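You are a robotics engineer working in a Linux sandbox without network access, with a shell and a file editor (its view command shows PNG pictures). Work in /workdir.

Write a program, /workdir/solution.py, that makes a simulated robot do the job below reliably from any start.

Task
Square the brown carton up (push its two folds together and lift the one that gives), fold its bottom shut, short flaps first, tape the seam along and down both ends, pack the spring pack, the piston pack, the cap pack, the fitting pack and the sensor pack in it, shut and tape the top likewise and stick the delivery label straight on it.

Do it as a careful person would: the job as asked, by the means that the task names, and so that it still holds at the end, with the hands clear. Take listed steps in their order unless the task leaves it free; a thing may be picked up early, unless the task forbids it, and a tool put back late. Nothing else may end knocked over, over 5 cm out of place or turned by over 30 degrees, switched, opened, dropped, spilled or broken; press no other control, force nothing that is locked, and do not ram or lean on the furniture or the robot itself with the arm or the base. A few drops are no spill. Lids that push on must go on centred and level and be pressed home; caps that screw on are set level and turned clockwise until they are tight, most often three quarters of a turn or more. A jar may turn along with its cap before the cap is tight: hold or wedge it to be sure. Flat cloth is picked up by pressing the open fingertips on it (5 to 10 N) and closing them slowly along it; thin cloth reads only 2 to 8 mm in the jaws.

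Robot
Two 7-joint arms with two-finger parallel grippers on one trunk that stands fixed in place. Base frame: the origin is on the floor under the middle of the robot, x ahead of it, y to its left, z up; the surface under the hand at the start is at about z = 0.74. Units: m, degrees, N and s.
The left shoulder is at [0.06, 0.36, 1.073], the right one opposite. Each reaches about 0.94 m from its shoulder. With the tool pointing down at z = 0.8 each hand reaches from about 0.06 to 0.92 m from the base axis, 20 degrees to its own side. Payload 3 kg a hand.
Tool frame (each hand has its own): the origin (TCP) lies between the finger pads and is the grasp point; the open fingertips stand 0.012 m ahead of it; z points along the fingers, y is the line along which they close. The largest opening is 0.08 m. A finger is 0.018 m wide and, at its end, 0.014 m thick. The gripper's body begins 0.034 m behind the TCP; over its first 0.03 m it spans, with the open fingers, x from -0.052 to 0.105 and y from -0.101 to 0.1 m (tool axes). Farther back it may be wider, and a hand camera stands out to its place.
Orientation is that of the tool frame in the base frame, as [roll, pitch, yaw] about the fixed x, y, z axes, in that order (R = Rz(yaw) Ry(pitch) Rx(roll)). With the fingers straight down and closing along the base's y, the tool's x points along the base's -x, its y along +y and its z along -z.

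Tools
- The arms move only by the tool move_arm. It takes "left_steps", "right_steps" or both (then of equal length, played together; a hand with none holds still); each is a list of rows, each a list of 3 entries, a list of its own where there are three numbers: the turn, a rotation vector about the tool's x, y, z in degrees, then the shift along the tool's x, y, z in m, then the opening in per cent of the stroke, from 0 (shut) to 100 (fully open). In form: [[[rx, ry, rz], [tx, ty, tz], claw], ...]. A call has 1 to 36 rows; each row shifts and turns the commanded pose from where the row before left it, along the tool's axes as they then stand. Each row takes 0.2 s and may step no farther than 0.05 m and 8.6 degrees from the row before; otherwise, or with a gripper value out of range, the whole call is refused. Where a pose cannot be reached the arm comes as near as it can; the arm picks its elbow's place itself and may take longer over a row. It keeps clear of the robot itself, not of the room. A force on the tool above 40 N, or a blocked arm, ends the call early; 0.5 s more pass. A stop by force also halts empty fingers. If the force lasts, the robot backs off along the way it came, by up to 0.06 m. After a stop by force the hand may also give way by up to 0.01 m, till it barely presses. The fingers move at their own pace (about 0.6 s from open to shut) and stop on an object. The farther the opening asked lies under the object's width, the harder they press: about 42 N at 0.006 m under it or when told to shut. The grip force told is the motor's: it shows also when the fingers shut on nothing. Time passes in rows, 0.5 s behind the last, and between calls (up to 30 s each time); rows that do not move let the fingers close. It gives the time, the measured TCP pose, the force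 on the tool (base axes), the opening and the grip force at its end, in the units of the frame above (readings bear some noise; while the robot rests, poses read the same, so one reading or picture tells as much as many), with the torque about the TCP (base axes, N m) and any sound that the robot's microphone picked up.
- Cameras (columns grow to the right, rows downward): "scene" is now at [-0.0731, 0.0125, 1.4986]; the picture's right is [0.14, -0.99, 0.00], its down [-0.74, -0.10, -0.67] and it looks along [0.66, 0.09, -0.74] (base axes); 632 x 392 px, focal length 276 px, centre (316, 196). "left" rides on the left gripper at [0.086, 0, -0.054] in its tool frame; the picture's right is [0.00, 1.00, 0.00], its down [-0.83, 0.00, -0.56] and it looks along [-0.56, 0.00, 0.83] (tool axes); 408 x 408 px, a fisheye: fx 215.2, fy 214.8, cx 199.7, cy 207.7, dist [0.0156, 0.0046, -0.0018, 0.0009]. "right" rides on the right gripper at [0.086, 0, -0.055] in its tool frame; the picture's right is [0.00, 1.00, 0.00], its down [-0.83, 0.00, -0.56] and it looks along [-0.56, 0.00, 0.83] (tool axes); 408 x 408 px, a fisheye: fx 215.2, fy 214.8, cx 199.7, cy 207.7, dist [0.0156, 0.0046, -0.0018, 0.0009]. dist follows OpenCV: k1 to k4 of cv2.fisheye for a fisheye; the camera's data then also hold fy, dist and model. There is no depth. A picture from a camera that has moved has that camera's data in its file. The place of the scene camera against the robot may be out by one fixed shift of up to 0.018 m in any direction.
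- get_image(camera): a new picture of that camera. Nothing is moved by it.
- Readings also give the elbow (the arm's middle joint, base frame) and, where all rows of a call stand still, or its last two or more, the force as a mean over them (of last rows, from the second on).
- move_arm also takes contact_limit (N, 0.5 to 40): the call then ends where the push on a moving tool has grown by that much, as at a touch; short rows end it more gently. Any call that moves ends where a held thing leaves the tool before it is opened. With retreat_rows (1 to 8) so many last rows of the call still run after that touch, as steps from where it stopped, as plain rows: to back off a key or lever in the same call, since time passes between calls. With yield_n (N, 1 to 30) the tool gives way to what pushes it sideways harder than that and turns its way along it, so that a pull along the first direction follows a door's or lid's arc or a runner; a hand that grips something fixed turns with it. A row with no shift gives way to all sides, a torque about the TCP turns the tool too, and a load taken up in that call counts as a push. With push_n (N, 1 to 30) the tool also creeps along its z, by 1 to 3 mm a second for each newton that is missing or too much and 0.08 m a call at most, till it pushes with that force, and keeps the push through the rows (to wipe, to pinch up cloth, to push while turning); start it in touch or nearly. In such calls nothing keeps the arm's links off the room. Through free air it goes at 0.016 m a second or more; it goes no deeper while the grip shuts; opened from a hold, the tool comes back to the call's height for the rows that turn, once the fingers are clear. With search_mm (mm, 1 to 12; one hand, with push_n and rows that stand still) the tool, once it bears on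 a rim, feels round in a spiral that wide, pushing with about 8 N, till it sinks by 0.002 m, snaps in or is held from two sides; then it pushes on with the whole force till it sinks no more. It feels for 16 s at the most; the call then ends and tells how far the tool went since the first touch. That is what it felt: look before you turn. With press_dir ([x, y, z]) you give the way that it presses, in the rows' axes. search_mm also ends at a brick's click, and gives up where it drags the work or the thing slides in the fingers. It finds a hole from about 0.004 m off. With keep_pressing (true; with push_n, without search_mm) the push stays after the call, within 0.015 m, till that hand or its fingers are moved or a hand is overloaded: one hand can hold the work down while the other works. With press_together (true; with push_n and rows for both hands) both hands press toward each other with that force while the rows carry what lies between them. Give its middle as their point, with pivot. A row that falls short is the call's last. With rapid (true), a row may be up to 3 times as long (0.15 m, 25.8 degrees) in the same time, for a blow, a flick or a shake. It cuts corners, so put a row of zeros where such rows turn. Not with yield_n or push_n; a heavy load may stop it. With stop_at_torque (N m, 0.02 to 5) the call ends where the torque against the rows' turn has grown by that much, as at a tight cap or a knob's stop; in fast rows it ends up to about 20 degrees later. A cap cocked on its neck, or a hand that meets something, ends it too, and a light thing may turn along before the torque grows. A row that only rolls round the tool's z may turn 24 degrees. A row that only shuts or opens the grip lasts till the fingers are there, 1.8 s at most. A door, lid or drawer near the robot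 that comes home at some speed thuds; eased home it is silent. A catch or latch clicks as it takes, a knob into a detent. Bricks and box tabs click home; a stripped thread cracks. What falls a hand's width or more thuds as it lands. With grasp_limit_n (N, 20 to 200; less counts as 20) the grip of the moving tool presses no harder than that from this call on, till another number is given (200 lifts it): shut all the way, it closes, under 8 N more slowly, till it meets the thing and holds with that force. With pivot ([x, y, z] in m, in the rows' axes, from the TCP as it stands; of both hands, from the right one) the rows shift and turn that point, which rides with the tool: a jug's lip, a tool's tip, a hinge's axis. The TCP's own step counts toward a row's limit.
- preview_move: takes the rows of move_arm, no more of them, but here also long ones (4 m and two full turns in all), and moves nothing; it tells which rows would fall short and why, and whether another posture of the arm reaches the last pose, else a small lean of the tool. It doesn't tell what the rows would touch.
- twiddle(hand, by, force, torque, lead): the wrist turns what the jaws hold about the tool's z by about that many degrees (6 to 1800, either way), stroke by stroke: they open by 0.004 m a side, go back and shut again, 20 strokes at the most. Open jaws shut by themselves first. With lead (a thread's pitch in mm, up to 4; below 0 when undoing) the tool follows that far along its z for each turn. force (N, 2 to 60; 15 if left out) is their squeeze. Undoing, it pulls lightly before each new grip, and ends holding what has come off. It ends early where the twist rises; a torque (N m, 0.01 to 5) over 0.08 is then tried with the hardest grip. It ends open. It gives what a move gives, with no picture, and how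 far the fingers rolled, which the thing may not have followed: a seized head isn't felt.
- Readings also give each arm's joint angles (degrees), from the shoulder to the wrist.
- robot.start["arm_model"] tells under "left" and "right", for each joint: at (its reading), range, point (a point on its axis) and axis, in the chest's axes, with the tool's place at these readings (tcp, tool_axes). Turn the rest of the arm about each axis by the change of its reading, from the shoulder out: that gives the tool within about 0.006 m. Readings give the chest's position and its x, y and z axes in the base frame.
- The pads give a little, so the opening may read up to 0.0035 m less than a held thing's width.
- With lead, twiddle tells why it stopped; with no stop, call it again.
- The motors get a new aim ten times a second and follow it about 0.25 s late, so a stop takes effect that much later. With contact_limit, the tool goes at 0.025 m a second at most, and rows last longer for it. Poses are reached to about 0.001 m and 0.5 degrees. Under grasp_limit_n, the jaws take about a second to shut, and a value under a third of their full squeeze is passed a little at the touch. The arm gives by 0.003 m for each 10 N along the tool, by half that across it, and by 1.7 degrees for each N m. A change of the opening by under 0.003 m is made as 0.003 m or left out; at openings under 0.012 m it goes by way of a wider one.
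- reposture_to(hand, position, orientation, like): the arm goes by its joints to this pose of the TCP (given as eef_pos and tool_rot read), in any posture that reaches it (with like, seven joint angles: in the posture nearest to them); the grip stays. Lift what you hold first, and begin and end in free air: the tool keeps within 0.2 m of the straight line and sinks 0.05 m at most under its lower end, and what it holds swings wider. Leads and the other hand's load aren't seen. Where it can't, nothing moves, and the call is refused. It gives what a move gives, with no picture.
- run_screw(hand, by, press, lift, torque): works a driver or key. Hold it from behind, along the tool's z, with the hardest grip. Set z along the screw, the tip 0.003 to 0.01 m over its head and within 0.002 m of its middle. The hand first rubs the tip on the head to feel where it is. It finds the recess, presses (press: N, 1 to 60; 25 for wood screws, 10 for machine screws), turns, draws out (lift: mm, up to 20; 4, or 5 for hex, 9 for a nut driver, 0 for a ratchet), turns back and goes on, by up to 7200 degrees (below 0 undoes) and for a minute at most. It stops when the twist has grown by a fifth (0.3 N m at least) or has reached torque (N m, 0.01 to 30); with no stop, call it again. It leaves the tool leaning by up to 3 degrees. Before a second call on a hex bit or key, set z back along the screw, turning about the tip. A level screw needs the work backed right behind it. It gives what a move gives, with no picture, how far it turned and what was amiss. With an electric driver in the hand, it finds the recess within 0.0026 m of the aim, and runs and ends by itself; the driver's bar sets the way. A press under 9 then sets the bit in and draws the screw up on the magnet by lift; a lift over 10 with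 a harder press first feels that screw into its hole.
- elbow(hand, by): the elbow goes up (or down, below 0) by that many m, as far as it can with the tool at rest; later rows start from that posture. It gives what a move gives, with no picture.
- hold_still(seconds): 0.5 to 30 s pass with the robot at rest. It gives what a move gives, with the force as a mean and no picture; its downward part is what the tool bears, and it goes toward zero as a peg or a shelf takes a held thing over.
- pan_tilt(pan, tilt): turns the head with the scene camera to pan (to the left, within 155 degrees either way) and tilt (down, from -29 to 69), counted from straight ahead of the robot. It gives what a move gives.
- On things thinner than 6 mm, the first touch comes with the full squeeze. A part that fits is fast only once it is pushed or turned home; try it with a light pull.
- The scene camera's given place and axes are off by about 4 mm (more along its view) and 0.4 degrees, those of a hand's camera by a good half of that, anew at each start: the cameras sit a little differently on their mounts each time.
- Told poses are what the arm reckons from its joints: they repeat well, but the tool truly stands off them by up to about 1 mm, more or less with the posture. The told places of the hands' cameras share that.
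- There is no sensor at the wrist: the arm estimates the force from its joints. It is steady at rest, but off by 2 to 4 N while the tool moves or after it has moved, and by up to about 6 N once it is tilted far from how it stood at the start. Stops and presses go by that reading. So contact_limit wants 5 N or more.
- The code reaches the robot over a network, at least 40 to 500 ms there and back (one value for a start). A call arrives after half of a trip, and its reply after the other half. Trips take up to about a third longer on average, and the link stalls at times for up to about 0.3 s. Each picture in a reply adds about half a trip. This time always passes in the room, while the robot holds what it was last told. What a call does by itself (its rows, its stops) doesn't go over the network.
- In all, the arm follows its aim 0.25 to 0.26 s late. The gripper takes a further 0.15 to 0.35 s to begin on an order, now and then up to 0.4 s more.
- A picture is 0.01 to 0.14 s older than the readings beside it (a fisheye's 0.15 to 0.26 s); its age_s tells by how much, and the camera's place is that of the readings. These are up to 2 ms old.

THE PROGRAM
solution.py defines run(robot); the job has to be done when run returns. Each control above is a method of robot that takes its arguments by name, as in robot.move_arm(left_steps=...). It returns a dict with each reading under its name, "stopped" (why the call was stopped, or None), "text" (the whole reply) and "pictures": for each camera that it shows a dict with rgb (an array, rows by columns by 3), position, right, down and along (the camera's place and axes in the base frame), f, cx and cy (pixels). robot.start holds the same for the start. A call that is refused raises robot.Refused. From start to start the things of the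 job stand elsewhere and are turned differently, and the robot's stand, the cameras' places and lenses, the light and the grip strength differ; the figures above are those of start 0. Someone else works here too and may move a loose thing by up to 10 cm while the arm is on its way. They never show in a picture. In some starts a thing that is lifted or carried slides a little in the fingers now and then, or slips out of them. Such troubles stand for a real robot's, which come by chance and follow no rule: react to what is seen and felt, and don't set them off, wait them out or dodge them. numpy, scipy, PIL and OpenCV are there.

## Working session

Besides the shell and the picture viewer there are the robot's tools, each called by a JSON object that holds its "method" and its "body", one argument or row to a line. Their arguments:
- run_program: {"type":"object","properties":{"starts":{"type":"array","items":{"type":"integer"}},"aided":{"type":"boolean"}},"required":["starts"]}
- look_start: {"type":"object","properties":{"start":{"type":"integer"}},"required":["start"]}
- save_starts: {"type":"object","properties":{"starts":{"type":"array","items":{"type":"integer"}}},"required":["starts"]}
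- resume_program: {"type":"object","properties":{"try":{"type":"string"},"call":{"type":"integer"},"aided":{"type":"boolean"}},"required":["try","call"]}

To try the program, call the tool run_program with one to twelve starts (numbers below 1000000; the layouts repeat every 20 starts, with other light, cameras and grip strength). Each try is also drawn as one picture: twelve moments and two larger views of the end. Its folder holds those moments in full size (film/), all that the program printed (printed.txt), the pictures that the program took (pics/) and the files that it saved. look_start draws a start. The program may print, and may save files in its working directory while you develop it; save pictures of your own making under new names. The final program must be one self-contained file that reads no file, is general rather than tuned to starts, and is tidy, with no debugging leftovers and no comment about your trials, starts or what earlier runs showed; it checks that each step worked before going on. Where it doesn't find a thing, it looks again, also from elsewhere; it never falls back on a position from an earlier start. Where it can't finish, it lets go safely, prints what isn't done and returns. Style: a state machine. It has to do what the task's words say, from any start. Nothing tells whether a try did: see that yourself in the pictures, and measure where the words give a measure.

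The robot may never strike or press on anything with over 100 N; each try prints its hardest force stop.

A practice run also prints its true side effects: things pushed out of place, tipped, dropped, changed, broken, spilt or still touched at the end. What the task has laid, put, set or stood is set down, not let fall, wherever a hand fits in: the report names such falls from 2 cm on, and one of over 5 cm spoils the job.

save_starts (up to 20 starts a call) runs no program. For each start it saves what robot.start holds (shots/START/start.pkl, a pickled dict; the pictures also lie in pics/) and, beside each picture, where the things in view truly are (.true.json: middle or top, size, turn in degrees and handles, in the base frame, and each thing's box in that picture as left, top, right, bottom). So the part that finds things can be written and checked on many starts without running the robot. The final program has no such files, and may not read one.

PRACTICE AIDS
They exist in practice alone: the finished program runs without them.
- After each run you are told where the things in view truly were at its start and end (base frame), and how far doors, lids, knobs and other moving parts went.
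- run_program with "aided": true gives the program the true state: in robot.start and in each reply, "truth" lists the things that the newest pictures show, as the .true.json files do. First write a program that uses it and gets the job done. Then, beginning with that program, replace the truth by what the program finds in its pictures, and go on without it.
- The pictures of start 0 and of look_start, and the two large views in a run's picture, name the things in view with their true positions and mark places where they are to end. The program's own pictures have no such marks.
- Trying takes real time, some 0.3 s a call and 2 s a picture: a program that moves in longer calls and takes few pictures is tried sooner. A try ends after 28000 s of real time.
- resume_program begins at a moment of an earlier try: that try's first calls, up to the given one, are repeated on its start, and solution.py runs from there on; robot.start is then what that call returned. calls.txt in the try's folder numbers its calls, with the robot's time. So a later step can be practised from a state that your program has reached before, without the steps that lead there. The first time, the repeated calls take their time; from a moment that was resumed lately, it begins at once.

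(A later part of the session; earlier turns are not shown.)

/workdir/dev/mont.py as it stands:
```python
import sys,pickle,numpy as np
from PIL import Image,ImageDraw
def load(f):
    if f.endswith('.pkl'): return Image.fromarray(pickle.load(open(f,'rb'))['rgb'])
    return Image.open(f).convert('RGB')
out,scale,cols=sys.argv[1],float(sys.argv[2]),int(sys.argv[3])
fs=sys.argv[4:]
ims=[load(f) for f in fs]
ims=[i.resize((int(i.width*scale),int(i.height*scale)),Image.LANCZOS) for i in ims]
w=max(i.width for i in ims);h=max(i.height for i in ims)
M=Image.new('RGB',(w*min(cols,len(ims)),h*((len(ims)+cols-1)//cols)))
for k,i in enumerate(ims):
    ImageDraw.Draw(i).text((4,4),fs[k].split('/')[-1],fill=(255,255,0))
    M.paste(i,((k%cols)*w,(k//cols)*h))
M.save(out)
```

View /workdir/runs/082_start204/film.png

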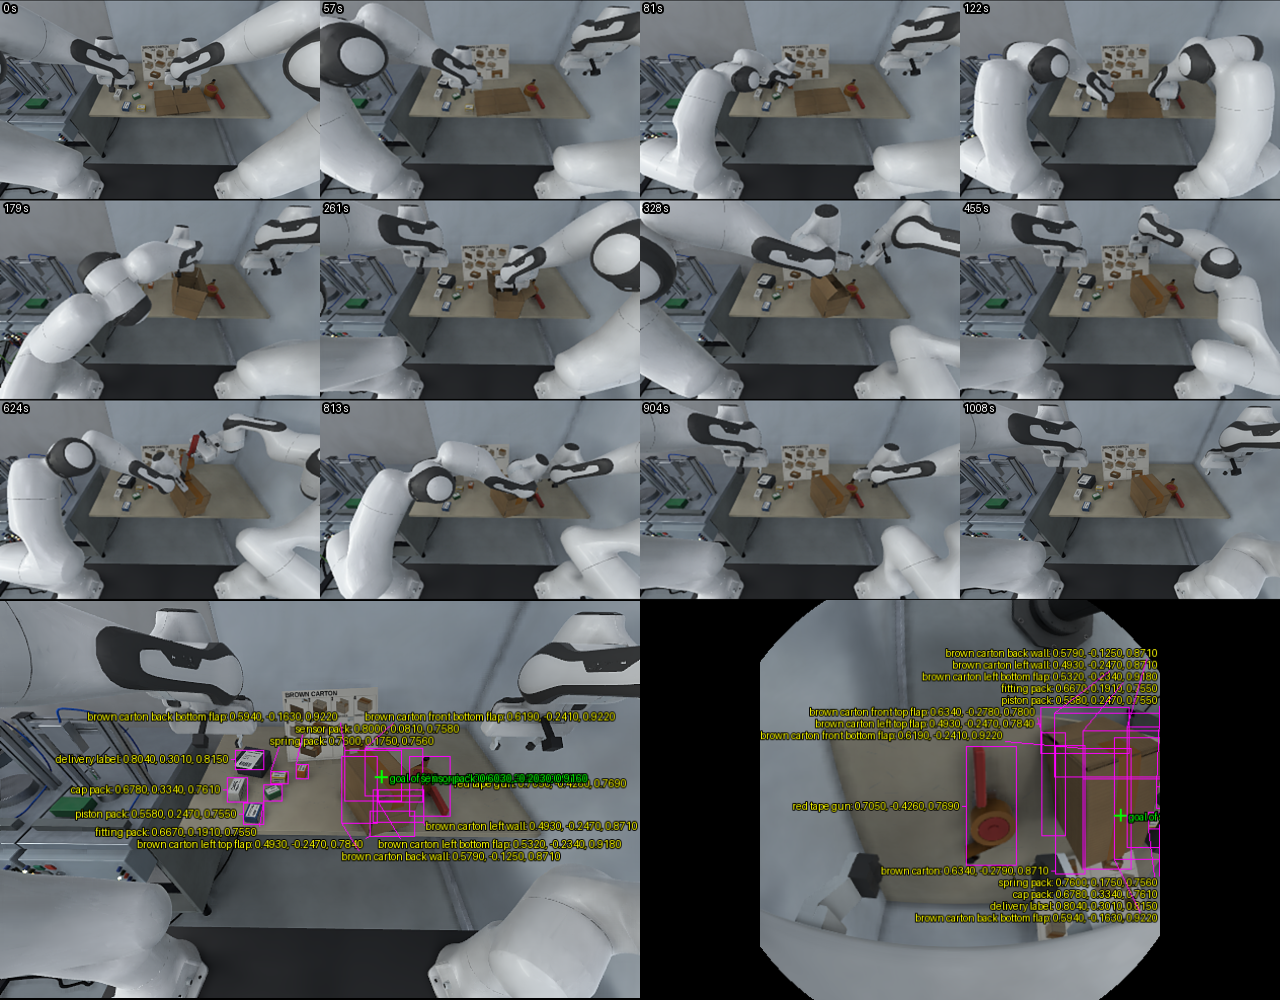

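```bash
cd /workdir && ls runs/082_start205/pics | grep png | tr '\n' ' '; echo; cat dev/vl.py; python3 dev/mont.py /tmp/m.jpg 1.5 2 runs/082_start204/pics/198_right.png runs/082_start204/pics/201_right.png
```

```text
000_left.png 000_right.png 000_scene.png 003_left.png 004_right.png 008_left.png 009_right.png 013_left.png 025_left.png 029_left.png 042_left.png 046_left.png 050_left.png 062_left.png 066_left.png 074_left.png 078_left.png 090_left.png 095_left.png 096_right.png 106_left.png 107_right.png 116_left.png 117_right.png 129_left.png 130_right.png 141_left.png 143_right.png 153_left.png 154_right.png 168_left.png 169_right.png 180_left.png 181_right.png 191_left.png 192_right.png 210_left.png 211_right.png 219_left.png 220_right.png 224_right.png 258_right.png 263_left.png 264_right.png 267_right.png 302_right.png 306_left.png 307_right.png 315_left.png 316_right.png 319_right.png 353_right.png 357_left.png 358_right.png 362_right.png 395_right.png 400_left.png 401_right.png 408_left.png 409_right.png 412_right.png 452_left.png 453_right.png 457_right.png 460_right.png 464_right.png 497_right.png 502_left.png 503_right.png 507_right.png 510_right.png 
import sys,glob,pickle,time
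for f in ('00_base','10_vision','20_poses','30_arms','40_scene','50_job'): exec(compile(open(f'/workdir/src/{f}.py').read(),f,'exec'))
np.set_printoptions(linewidth=250,suppress=True,precision=3)
def _rich(o):
    if isinstance(o, tuple) and len(o) == 3 and isinstance(o[0], str) and o[0] == '@': return globals()[o[1]](*[_rich(x) for x in o[2]])
    if isinstance(o, (tuple, list)): return type(o)(_rich(x) for x in o)
    if type(o) is dict: return {k: _rich(v) for k, v in o.items()}
    return o
def load(run,*calls):
    out=[]
    for c in calls:
        for f in sorted(glob.glob(f'/workdir/runs/{run}/v{c:03d}?.pkl')):
            pic,poses,cast=pickle.load(open(f,'rb')); me,other=_rich(poses)
            v=View(dict(pic,rgb=cv2.imdecode(pic['rgb'],1)),me); v.hide(hand_faces(other,HAND_PARTS)); out.append(v.balance(cast))
    return out
def snap(run,c): return _rich(pickle.load(open(f'/workdir/runs/{run}/snap{c:03d}.pkl','rb')))
def draw(path,views,faces,k=1.5):
    ims=[]
    for view in views:
        im=cv2.resize(np.clip(view.picture['rgb']*1.25*(0.6+0.4*view.free[...,None]),0,255).astype(np.uint8),None,fx=k,fy=k,interpolation=cv2.INTER_CUBIC)
        for f in faces:
            for o in view.project(np.concatenate([f[:,:,None],edge_points(f,6)],2)).reshape(len(f),-1,2):
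                cv2.polylines(im,[np.round((o*k+(k-1)/2)*16).astype(np.int32)],True,(0,255,255),1,cv2.LINE_AA,4)
        ims.append(im[:int(374*k)])
    cv2.imwrite(path,np.hstack(ims)[...,::-1])
def sp(s): return 'None' if s is None else '(%.0f,%.0f)y%.1f'%(s.x*1000,s.y*1000,s.yaw)Traceback (most recent call last):
  File "/workdir/dev/mont.py", line 8, in <module>
    ims=[load(f) for f in fs]
         ~~~~^^^
  File "/workdir/dev/mont.py", line 5, in load
    return Image.open(f).convert('RGB')
           ~~~~~~~~~~^^^
    fp = builtins.open(filename, "rb")
FileNotFoundError: [Errno 2] No such file or directory: 'runs/082_start204/pics/198_right.png'
```

View /tmp/m.jpg

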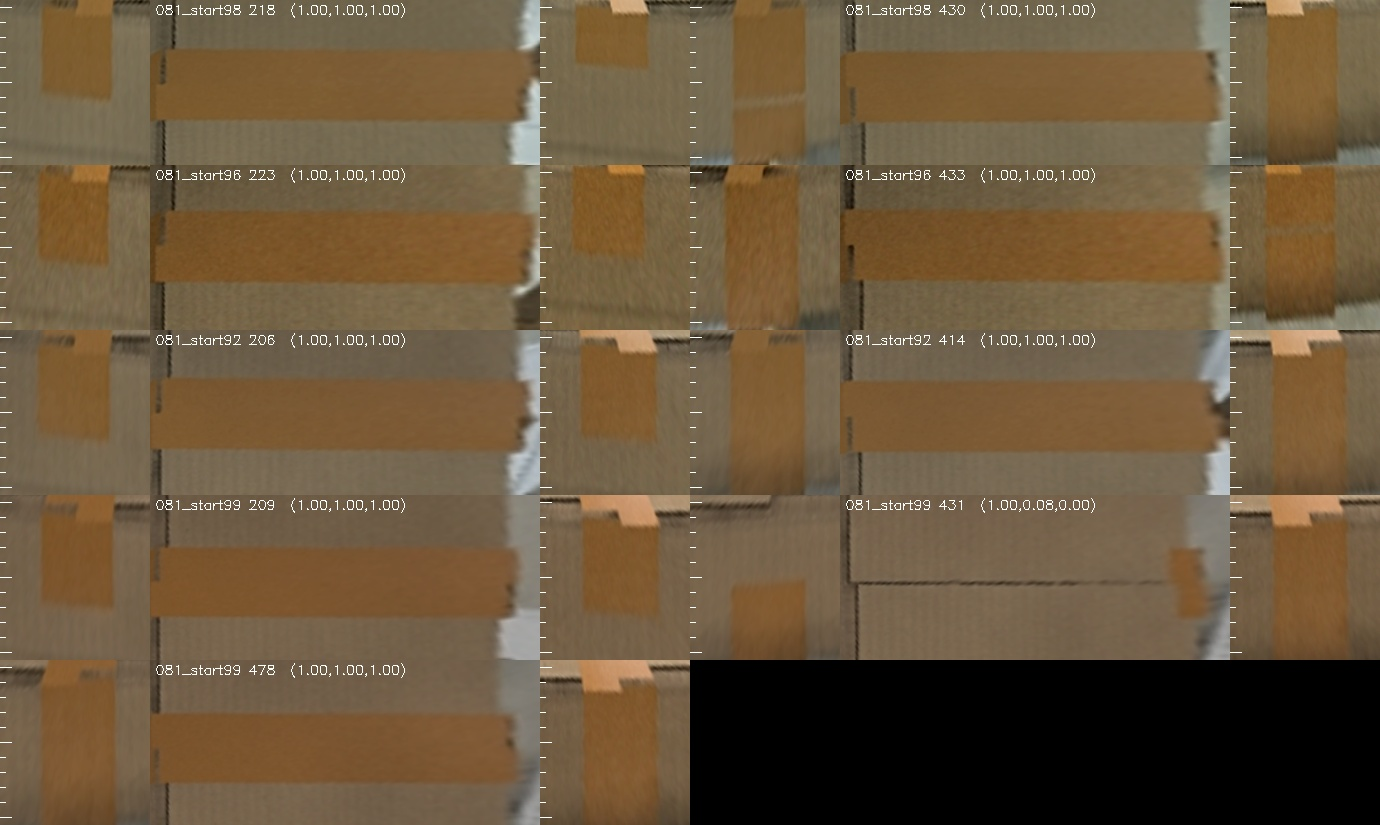

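```bash
cd /workdir && ls runs/082_start204/pics | grep png | tail -32 | tr '\n' ' '; echo; cat runs/082_start205/pics/457_right.json | tr -d '\n ' | cut -c1-700; python3 dev/mont.py /tmp/m.jpg 1.3 3 runs/082_start205/pics/{457,460}_right.png runs/082_start205/pics/{258,302,353,395}_right.png
```

```text
231_right.png 235_right.png 239_right.png 243_right.png 278_right.png 283_left.png 284_right.png 288_right.png 292_right.png 296_right.png 335_left.png 336_right.png 340_right.png 343_right.png 348_right.png 381_right.png 386_left.png 387_right.png 391_right.png 394_right.png 398_right.png 432_right.png 436_left.png 437_right.png 441_right.png 444_right.png 449_right.png 482_right.png 487_left.png 488_right.png 492_right.png 495_right.png 
{"position":[0.403,-0.3312,1.1262],"right":[-0.6569,0.7539,0.001],"down":[0.4908,0.4267,0.7596],"along":[0.5723,0.4994,-0.6504],"f":215.2,"cx":199.7,"cy":207.7,"fy":214.8,"dist":[0.0156,0.0046,-0.0018,0.0009],"model":"fisheye","age_s":0.256}
```

View /tmp/m.jpg

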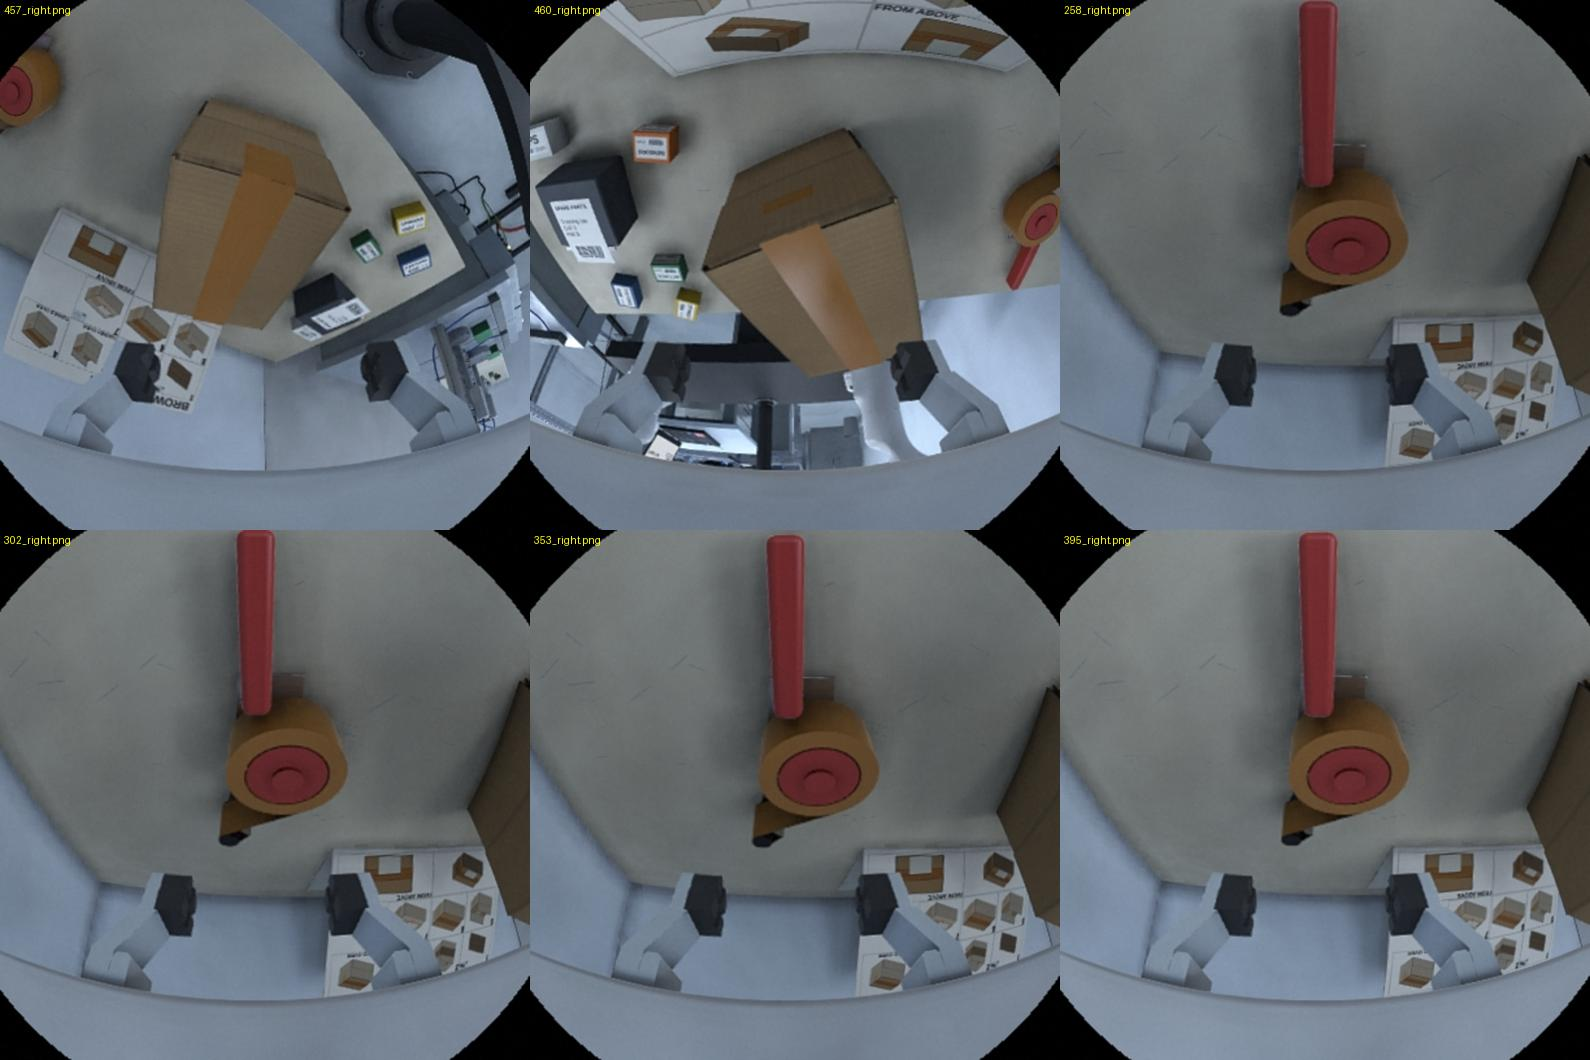

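```bash
cd /workdir && python3 dev/mont.py /tmp/m.jpg 1.3 2 runs/082_start204/pics/{235,239}_right.png; ls runs/082_start202/pics | grep png | tail -12 | tr '\n' ' '; ls runs/082_start211/pics | grep png | tail -12 | tr '\n' ' '; ./build trouble=3
```

```text
391_left.png 394_left.png 397_left.png 408_left.png 411_left.png 420_left.png 423_left.png 426_left.png 430_left.png 433_left.png 436_left.png 439_left.png 311_left.png 312_right.png 315_left.png 329_left.png 332_left.png 343_left.png 346_left.png 359_left.png 362_left.png 375_left.png 378_right.png 385_right.png ['align', 'check_label', 'check_seam', 'clear', 'crack', 'crease', 'inspect', 'label', 'pack', 'repack', 'restore_gun', 'shut', 'splay', 'square', 'stand', 'survey', 'tape', 'turn_over']
```

View /tmp/m.jpg

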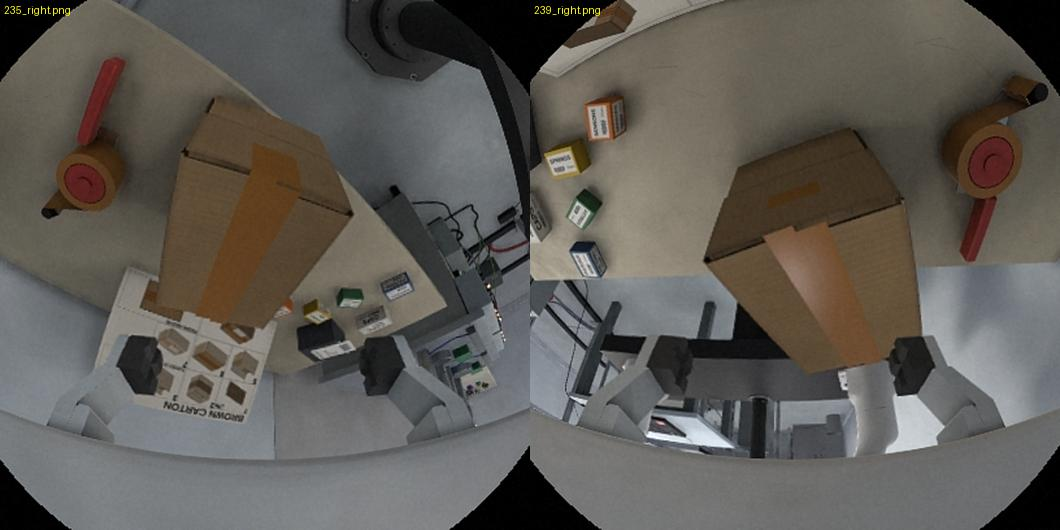

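View /workdir/runs/082_start202/film.png

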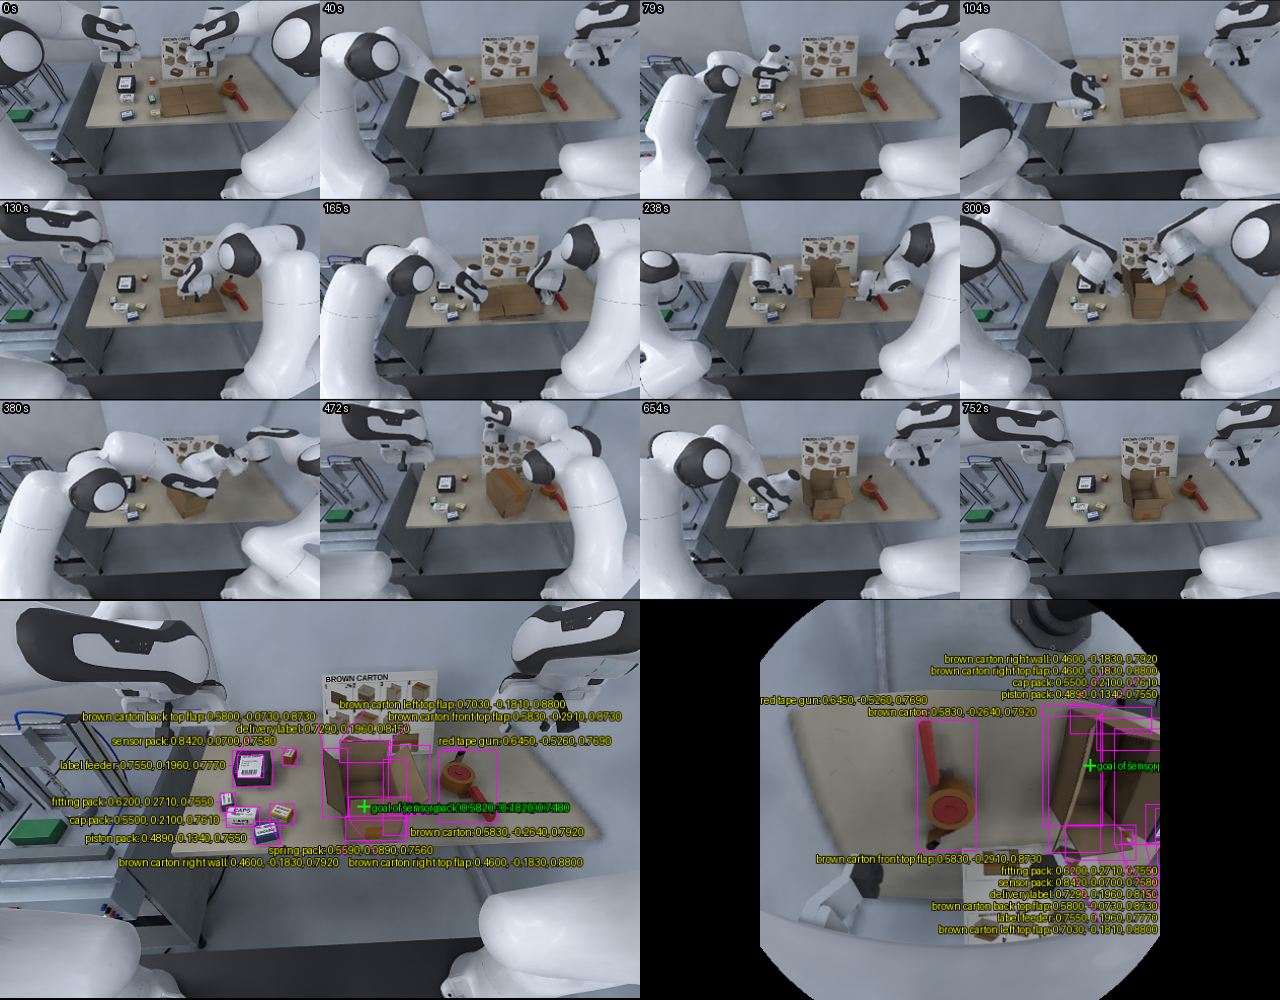

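View /workdir/runs/082_start211/film.png

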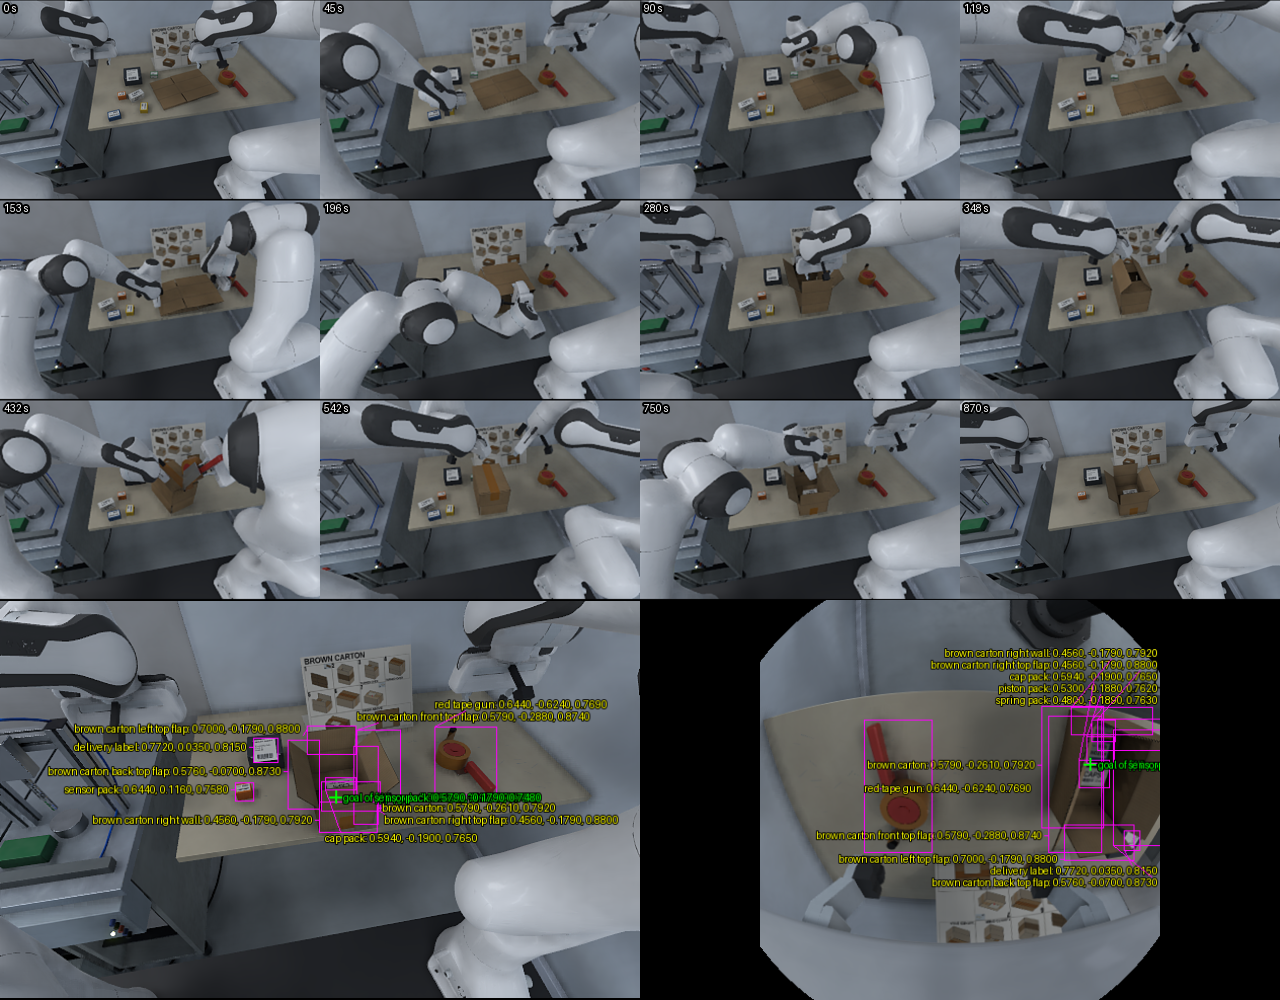

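{"method": "run_program", "body": {
  "starts": [202,204,205,211],
  "aided": true
}}

```text
start 202: the program ran to its end; ended at 688 s after 334 calls; force stops 0; side effects: none; picture: runs/083_start202/film.png
truly, at the start (base frame, m): brown carton middle [0.615, -0.161, 0.742], turned -86.0 degrees; spring pack middle [0.501, -0.001, 0.756], turned -85.0 degrees; brown carton inside top [0.571, -0.163, 0.823], turned -86.0 degrees; piston pack middle [0.496, 0.17, 0.755], turned 104.0 degrees; cap pack middle [0.633, 0.18, 0.761], turned -95.0 degrees; fitting pack middle [0.62, 0.019, 0.755], turned 17.0 degrees; sensor pack middle [0.813, 0.016, 0.758], turned -169.0 degrees; delivery label middle [0.729, 0.196, 0.815], turned -90.0 degrees; brown carton back wall middle [0.625, -0.32, 0.751], turned to 178.0 degrees (shut 90.0, open 0.0); label feeder middle [0.755, 0.196, 0.777], turned -90.0 degrees; brown carton back top flap middle [0.717, -0.314, 0.751], turned to 0.0 degrees (shut 90.0, open 0.0); brown carton back bottom flap middle [0.534, -0.326, 0.751], turned to 0.0 degrees (shut 90.0, open 0.0); brown carton front top flap middle [0.706, -0.155, 0.742], turned to 0.0 degrees (shut 90.0, open 0.0); brown carton left wall middle [0.613, -0.12, 0.748], turned to 2.0 degrees (shut 90.0, open 0.0); brown carton front bottom flap middle [0.524, -0.166, 0.742], turned to 0.0 degrees (shut 90.0, open 0.0); brown carton left top flap middle [0.7, -0.115, 0.748], turned to 0.0 degrees (shut 90.0, open 0.0)
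truly, at the end (base frame, m): brown carton middle [0.58, -0.262, 0.792], turned 179.0 degrees; spring pack middle [0.482, -0.197, 0.763], turned 91.0 degrees; brown carton inside top [0.581, -0.18, 0.748], turned 179.0 degrees; piston pack middle [0.532, -0.196, 0.762], turned -89.0 degrees; cap pack middle [0.593, -0.196, 0.765], turned 89.0 degrees; fitting pack middle [0.601, -0.006, 0.755], turned 130.0 degrees; sensor pack middle [0.841, 0.07, 0.758], turned 160.0 degrees; delivery label middle [0.729, 0.196, 0.815], turned -90.0 degrees; brown carton front top flap middle [0.58, -0.289, 0.873], turned to -41.7 degrees (shut 90.0, open 0.0); red tape gun middle [0.647, -0.526, 0.769], turned 6.0 degrees; brown carton right top flap middle [0.457, -0.178, 0.88], turned to 0.1 degrees (shut 90.0, open 0.0); brown carton back top flap middle [0.577, -0.071, 0.873], turned to -41.8 degrees (shut 90.0, open 0.0); label feeder middle [0.755, 0.196, 0.777], turned -90.0 degrees; brown carton left top flap middle [0.701, -0.182, 0.88], turned to -1.5 degrees (shut 90.0, open 0.0); brown carton right wall middle [0.456, -0.178, 0.792], turned to 87.7 degrees (shut 90.0, open 0.0)
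truly, parts that move: brown carton back wall turns from 90 (shut) to 0 (open) degrees: 178 at the start, 46.9 to 178 on the way, 92.3 at the end; brown carton back top flap turns from 90 (shut) to 0 (open) degrees: 0 at the start, -89 to 1.2 on the way, -41.8 at the end; brown carton back bottom flap turns from 90 (shut) to 0 (open) degrees: 0 at the start, -89 to 90.3 on the way, 90 at the end; brown carton front top flap turns from 90 (shut) to 0 (open) degrees: 0 at the start, -87.2 to 0.9 on the way, -41.7 at the end; brown carton left wall turns from 90 (shut) to 0 (open) degrees: 2 at the start, 2 to 133.1 on the way, 87.7 at the end; brown carton front bottom flap turns from 90 (shut) to 0 (open) degrees: 0 at the start, -90.1 to 90.3 on the way, 90 at the end; brown carton left top flap turns from 90 (shut) to 0 (open) degrees: 0 at the start, -1.5 to 0 on the way, -1.5 at the end; brown carton left bottom flap turns from 90 (shut) to 0 (open) degrees: 0 at the start, 0 to 91.9 on the way, 89.7 at the end
[56] Trouble in state clear: the fingers found nothing to press on
[316] Trouble in state pack: stopped in row 24 (left hand): the held thing left the tool; the commanded pose is now the measured one
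[329] Trouble in state pack: the hand cannot get at the fitting pack
[334] HALT the hand cannot get at the fitting pack
[334] halted
[334] real 1241 s

start 204: the program ran to its end; ended at 1074 s after 443 calls; force stops 1, the hardest at 40 N; side effects: none; picture: runs/083_start204/film.png
truly, at the start (base frame, m): brown carton middle [0.626, -0.078, 0.742], turned -83.0 degrees; spring pack middle [0.544, 0.136, 0.756], turned -92.0 degrees; brown carton inside top [0.581, -0.084, 0.823], turned -83.0 degrees; piston pack middle [0.558, 0.247, 0.755], turned -7.0 degrees; cap pack middle [0.678, 0.334, 0.761], turned -5.0 degrees; fitting pack middle [0.667, 0.191, 0.755], turned 125.0 degrees; sensor pack middle [0.8, 0.081, 0.758], turned -12.0 degrees; delivery label middle [0.804, 0.301, 0.815], turned -105.0 degrees; brown carton front bottom flap middle [0.535, -0.089, 0.742], turned to 0.0 degrees (shut 90.0, open 0.0); brown carton left bottom flap middle [0.534, -0.049, 0.748], turned to 0.0 degrees (shut 90.0, open 0.0); brown carton back bottom flap middle [0.554, -0.248, 0.751], turned to 0.0 degrees (shut 90.0, open 0.0); brown carton left wall middle [0.621, -0.039, 0.748], turned to 2.0 degrees (shut 90.0, open 0.0); brown carton back wall middle [0.645, -0.237, 0.751], turned to 178.0 degrees (shut 90.0, open 0.0); brown carton left top flap middle [0.708, -0.028, 0.748], turned to 0.0 degrees (shut 90.0, open 0.0); brown carton front top flap middle [0.716, -0.067, 0.742], turned to 0.0 degrees (shut 90.0, open 0.0); brown carton back top flap middle [0.736, -0.226, 0.751], turned to 0.0 degrees (shut 90.0, open 0.0)
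truly, at the end (base frame, m): brown carton middle [0.635, -0.275, 0.871], turned 22.0 degrees; spring pack middle [0.54, 0.334, 0.756], turned -93.0 degrees; brown carton inside top [0.604, -0.199, 0.916], turned 22.0 degrees; piston pack middle [0.558, 0.247, 0.755], turned -7.0 degrees; cap pack middle [0.678, 0.334, 0.761], turned -5.0 degrees; fitting pack middle [0.667, 0.191, 0.755], turned 125.0 degrees; sensor pack middle [0.8, 0.081, 0.758], turned -12.0 degrees; delivery label middle [0.804, 0.301, 0.815], turned -105.0 degrees; brown carton left bottom flap middle [0.532, -0.23, 0.918], turned to 89.8 degrees (shut 90.0, open 0.0); brown carton front bottom flap middle [0.619, -0.237, 0.922], turned to 90.1 degrees (shut 90.0, open 0.0); brown carton left wall middle [0.494, -0.244, 0.871], turned to 87.6 degrees (shut 90.0, open 0.0); brown carton back bottom flap middle [0.594, -0.159, 0.922], turned to 90.1 degrees (shut 90.0, open 0.0); red tape gun middle [0.699, -0.427, 0.769], turned 5.0 degrees; brown carton left top flap middle [0.494, -0.244, 0.784], turned to 0.0 degrees (shut 90.0, open 0.0); brown carton front top flap middle [0.635, -0.274, 0.78], turned to 1.0 degrees (shut 90.0, open 0.0)
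truly, parts that move: brown carton front bottom flap turns from 90 (shut) to 0 (open) degrees: 0 at the start, -89.6 to 90.3 on the way, 90.1 at the end; brown carton left bottom flap turns from 90 (shut) to 0 (open) degrees: 0 at the start, 0 to 90.1 on the way, 89.8 at the end; brown carton back bottom flap turns from 90 (shut) to 0 (open) degrees: 0 at the start, -90.1 to 90.3 on the way, 90.1 at the end; brown carton left wall turns from 90 (shut) to 0 (open) degrees: 2 at the start, 2 to 133.1 on the way, 87.6 at the end; brown carton back wall turns from 90 (shut) to 0 (open) degrees: 178 at the start, 46.9 to 178 on the way, 92.4 at the end; brown carton left top flap turns from 90 (shut) to 0 (open) degrees: 0 at the start, 0 to 0 on the way, 0 at the end; brown carton front top flap turns from 90 (shut) to 0 (open) degrees: 0 at the start, -0.3 to 1.9 on the way, 1 at the end; brown carton back top flap turns from 90 (shut) to 0 (open) degrees: 0 at the start, -1.7 to 1 on the way, 0.6 at the end
[49] Trouble in state crack: stopped in row 19 (right hand): the force on the tool passed its limit at 40 N (the readings are from after the stop); the com
[443] Not done: taping its bottom, packing, folding its top shut, taping its top, sticking the label on
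[443] real 2072 s

start 205: the program ran to its end; ended at 789 s after 342 calls; force stops 0; side effects: sp carton back bottom is still touched; sp carton front bottom is still touched; sp gun is still touched; picture: runs/083_start205/film.png
truly, at the start (base frame, m): brown carton middle [0.488, -0.217, 0.742], turned -75.0 degrees; spring pack middle [0.439, -0.04, 0.756], turned 156.0 degrees; brown carton inside top [0.445, -0.228, 0.823], turned -75.0 degrees; piston pack middle [0.486, 0.193, 0.755], turned 164.0 degrees; cap pack middle [0.749, -0.13, 0.761], turned -96.0 degrees; fitting pack middle [0.537, 0.084, 0.755], turned 114.0 degrees; sensor pack middle [0.696, -0.014, 0.758], turned 164.0 degrees; delivery label middle [0.674, 0.149, 0.815], turned -98.0 degrees; label feeder middle [0.7, 0.145, 0.777], turned -98.0 degrees; brown carton back bottom flap middle [0.441, -0.395, 0.751], turned to 0.0 degrees (shut 90.0, open 0.0); brown carton back wall middle [0.529, -0.372, 0.751], turned to 178.0 degrees (shut 90.0, open 0.0); brown carton front bottom flap middle [0.4, -0.24, 0.742], turned to 0.0 degrees (shut 90.0, open 0.0); brown carton left bottom flap middle [0.393, -0.2, 0.748], turned to 0.0 degrees (shut 90.0, open 0.0); brown carton left wall middle [0.478, -0.178, 0.748], turned to 2.0 degrees (shut 90.0, open 0.0); brown carton back top flap middle [0.617, -0.348, 0.751], turned to 0.0 degrees (shut 90.0, open 0.0); brown carton front top flap middle [0.576, -0.194, 0.742], turned to 0.0 degrees (shut 90.0, open 0.0)
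truly, at the end (base frame, m): brown carton middle [0.626, -0.279, 0.871], turned 22.0 degrees; spring pack middle [0.44, 0.069, 0.756], turned 155.0 degrees; brown carton inside top [0.596, -0.203, 0.916], turned 22.0 degrees; piston pack middle [0.486, 0.193, 0.755], turned 164.0 degrees; cap pack middle [0.819, 0.208, 0.761], turned -97.0 degrees; fitting pack middle [0.54, 0.069, 0.755], turned 144.0 degrees; sensor pack middle [0.758, 0.012, 0.758], turned 75.0 degrees; delivery label middle [0.674, 0.149, 0.815], turned -98.0 degrees; brown carton left bottom flap middle [0.521, -0.233, 0.918], turned to 89.7 degrees (shut 90.0, open 0.0); red tape gun middle [0.749, -0.146, 1.031], turned 21.0 degrees; brown carton left wall middle [0.483, -0.248, 0.871], turned to 89.7 degrees (shut 90.0, open 0.0); brown carton front bottom flap middle [0.611, -0.241, 0.922], turned to 89.8 degrees (shut 90.0, open 0.0); brown carton back bottom flap middle [0.581, -0.164, 0.922], turned to 90.0 degrees (shut 90.0, open 0.0); brown carton back wall middle [0.566, -0.126, 0.871], turned to 90.3 degrees (shut 90.0, open 0.0); brown carton right bottom flap middle [0.672, -0.172, 0.918], turned to 89.7 degrees (shut 90.0, open 0.0); brown carton left top flap middle [0.483, -0.248, 0.784], turned to 0.0 degrees (shut 90.0, open 0.0)
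truly, parts that move: brown carton back bottom flap turns from 90 (shut) to 0 (open) degrees: 0 at the start, -90 to 90 on the way, 90 at the end; brown carton back wall turns from 90 (shut) to 0 (open) degrees: 178 at the start, 45.9 to 178 on the way, 90.3 at the end; brown carton front bottom flap turns from 90 (shut) to 0 (open) degrees: 0 at the start, -90.1 to 89.8 on the way, 89.8 at the end; brown carton left bottom flap turns from 90 (shut) to 0 (open) degrees: 0 at the start, 0 to 90.8 on the way, 89.7 at the end; brown carton left wall turns from 90 (shut) to 0 (open) degrees: 2 at the start, 2 to 134.1 on the way, 89.7 at the end; brown carton back top flap turns from 90 (shut) to 0 (open) degrees: 0 at the start, -2.1 to 1.2 on the way, 1.2 at the end; brown carton front top flap turns from 90 (shut) to 0 (open) degrees: 0 at the start, -0.4 to 0.9 on the way, 0.8 at the end; brown carton left top flap turns from 90 (shut) to 0 (open) degrees: 0 at the start, 0 to 0 on the way, 0 at the end
[211] Trouble in state tape: the tape does not stick
[252] Trouble in state tape: the tape does not stick
[301] Trouble in state tape: the tape does not stick
[342] HALT the tape does not stick
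[342] halted
[342] real 1427 s

start 211: the program ran to its end; ended at 764 s after 337 calls; force stops 0; side effects: none; picture: runs/083_start211/film.png
truly, at the start (base frame, m): brown carton middle [0.645, -0.217, 0.742], turned -78.0 degrees; spring pack middle [0.521, -0.013, 0.756], turned 171.0 degrees; brown carton inside top [0.601, -0.226, 0.823], turned -78.0 degrees; piston pack middle [0.497, 0.163, 0.755], turned 98.0 degrees; cap pack middle [0.623, 0.024, 0.761], turned -65.0 degrees; fitting pack middle [0.819, -0.119, 0.755], turned -100.0 degrees; sensor pack middle [0.644, 0.116, 0.758], turned 93.0 degrees; delivery label middle [0.772, 0.035, 0.815], turned -90.0 degrees; label feeder middle [0.798, 0.035, 0.777], turned -90.0 degrees; brown carton back bottom flap middle [0.589, -0.392, 0.751], turned to 0.0 degrees (shut 90.0, open 0.0); brown carton front bottom flap middle [0.555, -0.236, 0.742], turned to 0.0 degrees (shut 90.0, open 0.0); brown carton left bottom flap middle [0.551, -0.195, 0.748], turned to 0.0 degrees (shut 90.0, open 0.0); brown carton back wall middle [0.678, -0.373, 0.751], turned to 178.0 degrees (shut 90.0, open 0.0); brown carton left wall middle [0.636, -0.177, 0.748], turned to 2.0 degrees (shut 90.0, open 0.0); brown carton back top flap middle [0.767, -0.354, 0.751], turned to 0.0 degrees (shut 90.0, open 0.0); brown carton front top flap middle [0.734, -0.197, 0.742], turned to 0.0 degrees (shut 90.0, open 0.0)
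truly, at the end (base frame, m): brown carton middle [0.578, -0.264, 0.792], turned -180.0 degrees; spring pack middle [0.479, -0.191, 0.763], turned -89.0 degrees; brown carton inside top [0.577, -0.182, 0.748], turned -180.0 degrees; piston pack middle [0.529, -0.193, 0.762], turned -89.0 degrees; cap pack middle [0.593, -0.192, 0.765], turned 90.0 degrees; sensor pack middle [0.644, 0.116, 0.758], turned 93.0 degrees; delivery label middle [0.772, 0.035, 0.815], turned -90.0 degrees; brown carton front top flap middle [0.578, -0.29, 0.874], turned to -41.1 degrees (shut 90.0, open 0.0); brown carton right top flap middle [0.455, -0.183, 0.88], turned to 0.0 degrees (shut 90.0, open 0.0); red tape gun middle [0.642, -0.625, 0.769], turned 6.0 degrees; brown carton back top flap middle [0.576, -0.073, 0.873], turned to -41.6 degrees (shut 90.0, open 0.0); brown carton left top flap middle [0.7, -0.181, 0.88], turned to -1.5 degrees (shut 90.0, open 0.0); brown carton right wall middle [0.455, -0.183, 0.792], turned to 89.9 degrees (shut 90.0, open 0.0)
truly, parts that move: brown carton back bottom flap turns from 90 (shut) to 0 (open) degrees: 0 at the start, -89.6 to 90.3 on the way, 90 at the end; brown carton front bottom flap turns from 90 (shut) to 0 (open) degrees: 0 at the start, -90.5 to 90.3 on the way, 90 at the end; brown carton left bottom flap turns from 90 (shut) to 0 (open) degrees: 0 at the start, 0 to 90.5 on the way, 89.7 at the end; brown carton back wall turns from 90 (shut) to 0 (open) degrees: 178 at the start, 46.1 to 178 on the way, 90.1 at the end; brown carton left wall turns from 90 (shut) to 0 (open) degrees: 2 at the start, 2 to 133.9 on the way, 89.9 at the end; brown carton back top flap turns from 90 (shut) to 0 (open) degrees: 0 at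 the start, -89.5 to 1.2 on the way, -41.6 at the end; brown carton front top flap turns from 90 (shut) to 0 (open) degrees: 0 at the start, -87.1 to 1.2 on the way, -41.1 at the end; brown carton left top flap turns from 90 (shut) to 0 (open) degrees: 0 at the start, -1.6 to 0 on the way, -1.5 at the end
[176] Trouble in state tape: stopped in row 5 (right hand): the held thing left the tool; the commanded pose is now the measured one
[327] Trouble in state pack: the hand cannot get at the fitting pack
[332] Trouble in state pack: the hand cannot get at the fitting pack
[337] HALT the hand cannot get at the fitting pack
[337] halted
[337] real 1352 s
```

```bash
cd /workdir; ./lg 083_start205 193 212 | cut -c1-190; echo; ./lg 083_start204 140 182 | cut -c1-190
```

```text
# /workdir/runs/083_start205
193 444s :2164 L(532,-230,940)F(1,4,12) miss7/1 C_front_B=88 C_back_B=89 C_right_B=90
194 446s go>travel:2165 R(555,-600,806)
195 448s take_handle>feel_way:2165 R(555,-600,767)
196 450s grip>jaws:2165 R(555,-600,767)F(0,-2,4) o22.0/20N
197 452s take_gun:2165 R(555,-601,792)F(2,-4,-4) o22.0/20N red_tape_gun=(594,-580,793)y5
198 458s skim:2166 R(678,-386,962)F(-0,-2,-3) o22.0/20N red_tape_gun=(700,-378,925)y22t90
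199 460s :2167 R(677,-385,1148)F(-2,-1,-4) o22.0/20N red_tape_gun=(699,-379,1111)y22t90
200 463s roll:2168 R(723,-156,1098) o22.0/20N red_tape_gun=(749,-147,1064)y21t90
201 464s tack>roll:2170 R(720,-156,1063) o22.0/20N red_tape_gun=(746,-147,1028)y21t90
202 466s tack>roll:2170 R(704,-163,1063)F(3,1,-1) o22.9/20N red_tape_gun=(733,-153,1030)y21t90
203 468s tack>roll:2170 R(735,-151,1065) o22.0/20N red_tape_gun=(758,-143,1027)y21t90
204 470s tack>roll:2170 R(719,-157,1065)F(3,0,-4) o22.7/20N red_tape_gun=(744,-148,1029)y20t90
205 471s tack>roll:2170 R(706,-161,1066)F(-0,-2,-4) o22.0/20N red_tape_gun=(735,-152,1032)y20t90
206 473s tack>roll:2170 R(689,-168,1066)F(3,0,-3) miss1/2 o23.0/20N red_tape_gun=(722,-158,1034)y20t90
207 474s tack>roll:2170 R(720,-156,1071)F(-2,-2,-2) o22.0/20N red_tape_gun=(747,-148,1033)y20t90
208 477s tack>roll:2170 R(704,-163,1071)F(5,0,-3) miss1/2 o22.6/20N red_tape_gun=(733,-154,1035)y20t90
209 478s tack>roll:2170 R(750,-146,1074)F(-1,-1,-4) o22.0/20N red_tape_gun=(771,-139,1031)y20t90
210 480s tack>roll:2170 R(734,-152,1074)F(3,1,-3) o22.7/20N red_tape_gun=(757,-145,1033)y19t90
!!!! Trouble in state tape: the tape does not stick
212 486s return_gun:1696 R(678,-386,961) o22.0/20N red_tape_gun=(701,-379,918)y20t90

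# /workdir/runs/083_start204
 SEE carton (588,-190)y2.2 (88.3,47.4,41.9,86.0,83.4) q0.90
==== tape (call 140, real 532 s)
141 309s reposture_to swing_out>reposture:2157 R(505,-293,1140)
142 313s go_both>travel:2157 L(583,-85,926) R(593,-294,926)
143 316s slide_box:2157 L(563,-101,926) R(638,-298,925) C=(630,-277,871)y20t90 
144 319s go_both>travel:2157 L(481,-134,1140) R(556,-328,1141)
145 326s reposture_to ease>reposture:2157 R(556,-328,1140)
 SEE carton (602,-202)y21.0 (87.8,46.6,41.1,86.0,84.1) q0.93
149 331s go>travel:2159 R(652,-446,937)
 SEE gun (686,-428)y5.1 (1, False)
152 338s reposture_to swing_out>reposture:2162 R(652,-446,937)
153 341s go>travel:2163 L(534,-228,1015)
154 345s :2164 L(534,-229,939)F(0,0,12) miss6/0 C_front_B=89 C_back_B=89
155 346s go>travel:2165 R(651,-446,807)
156 349s take_handle>feel_way:2165 R(650,-446,767)
157 350s grip>jaws:2165 R(650,-446,768) o22.0/20N red_tape_gun=(694,-426,769)y4
158 352s take_gun:2165 R(650,-446,793)F(0,-1,-5) o22.0/21N red_tape_gun=(693,-425,794)y5t1
159 357s skim:2166 R(681,-383,962)F(-2,-3,-2) o22.0/21N red_tape_gun=(704,-376,920)y27t91
160 359s :2167 R(681,-384,1148) o22.0/21N red_tape_gun=(703,-376,1107)y26t91
161 362s roll:2168 R(725,-153,1099) o22.0/21N red_tape_gun=(752,-144,1060)y24t91
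162 363s tack>roll:2170 R(722,-154,1063)F(-3,-1,-2) o22.0/21N red_tape_gun=(749,-145,1024)y23t91
163 365s tack>roll:2170 R(705,-161,1063)F(4,0,-2) miss1/2 o22.7/20N red_tape_gun=(735,-150,1026)y22t91
164 367s tack>roll:2170 R(736,-149,1066)F(-1,0,-4) o22.0/21N red_tape_gun=(760,-141,1024)y24t90
165 369s tack>roll:2170 R(720,-156,1066)F(3,1,-3) miss2/2 o22.4/21N {'heard': 'rip'} red_tape_gun=(746,-147,1024)y23t90
166 373s roll:2171 R(715,-156,1129)F(-1,-1,-4) o22.0/21N red_tape_gun=(738,-149,1086)y23t90
167 375s bear_down:2173 R(714,-157,1127)F(-2,-1,3) o22.0/21N {'heard': 'snap, rip'} red_tape_gun=(737,-149,1083)y23t90
168 376s bear_down:2173 R(714,-157,1126)F(-1,-2,11) miss5/0 o22.0/21N
169 379s roll:2176 R(655,-180,1126)F(0,-0,13) miss5/1 o22.0/20N {'heard': 'rip, rip'} red_tape_gun=(678,-172,1083)y23t90
170 384s :2177 L(599,-136,951) red_tape_gun=(678,-172,1082)y21t90
171 385s :2179 L(599,-136,938)F(0,-1,14) miss8/0
172 393s roll:2180 R(397,-277,1106)F(-2,-0,-3) miss2/1 o22.0/21N {'heard': 'rip, rip, rip, rip'} red_tape_gun=(436,-265,1078)y19t89
173 394s roll:2180 R(378,-284,1098) o22.0/21N red_tape_gun=(419,-271,1074)y20t90
174 397s roll:2181 R(300,-315,973) o22.0/21N red_tape_gun=(345,-300,983)y20t90
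175 401s roll:2182 R(310,-311,941)F(-6,-3,-1) miss3/1 o22.0/21N {'heard': 'rip, rip'} red_tape_gun=(356,-296,951)y20t90
176 404s roll:2183 R(369,-289,1035)F(-4,1,-3) o22.0/21N red_tape_gun=(409,-275,1010)y20t90
177 406s :2185 R(417,-420,1036) miss2/0 o22.0/21N {'heard': 'snap'} red_tape_gun=(458,-406,1011)y20t90
178 407s :2186 L(599,-136,981)
179 412s return_gun:2187 R(680,-386,962) miss2/0 o22.0/21N red_tape_gun=(702,-379,919)y17t89
180 416s return_gun>skim:2187 R(650,-448,794) miss4/0 o22.0/21N red_tape_gun=(695,-427,794)y5t1
181 418s return_gun:2187 R(650,-447,768) miss4/1 o22.0/21N red_tape_gun=(695,-427,769)y5
182 420s return_gun>jaws:2187 R(649,-447,768) miss5/1
```

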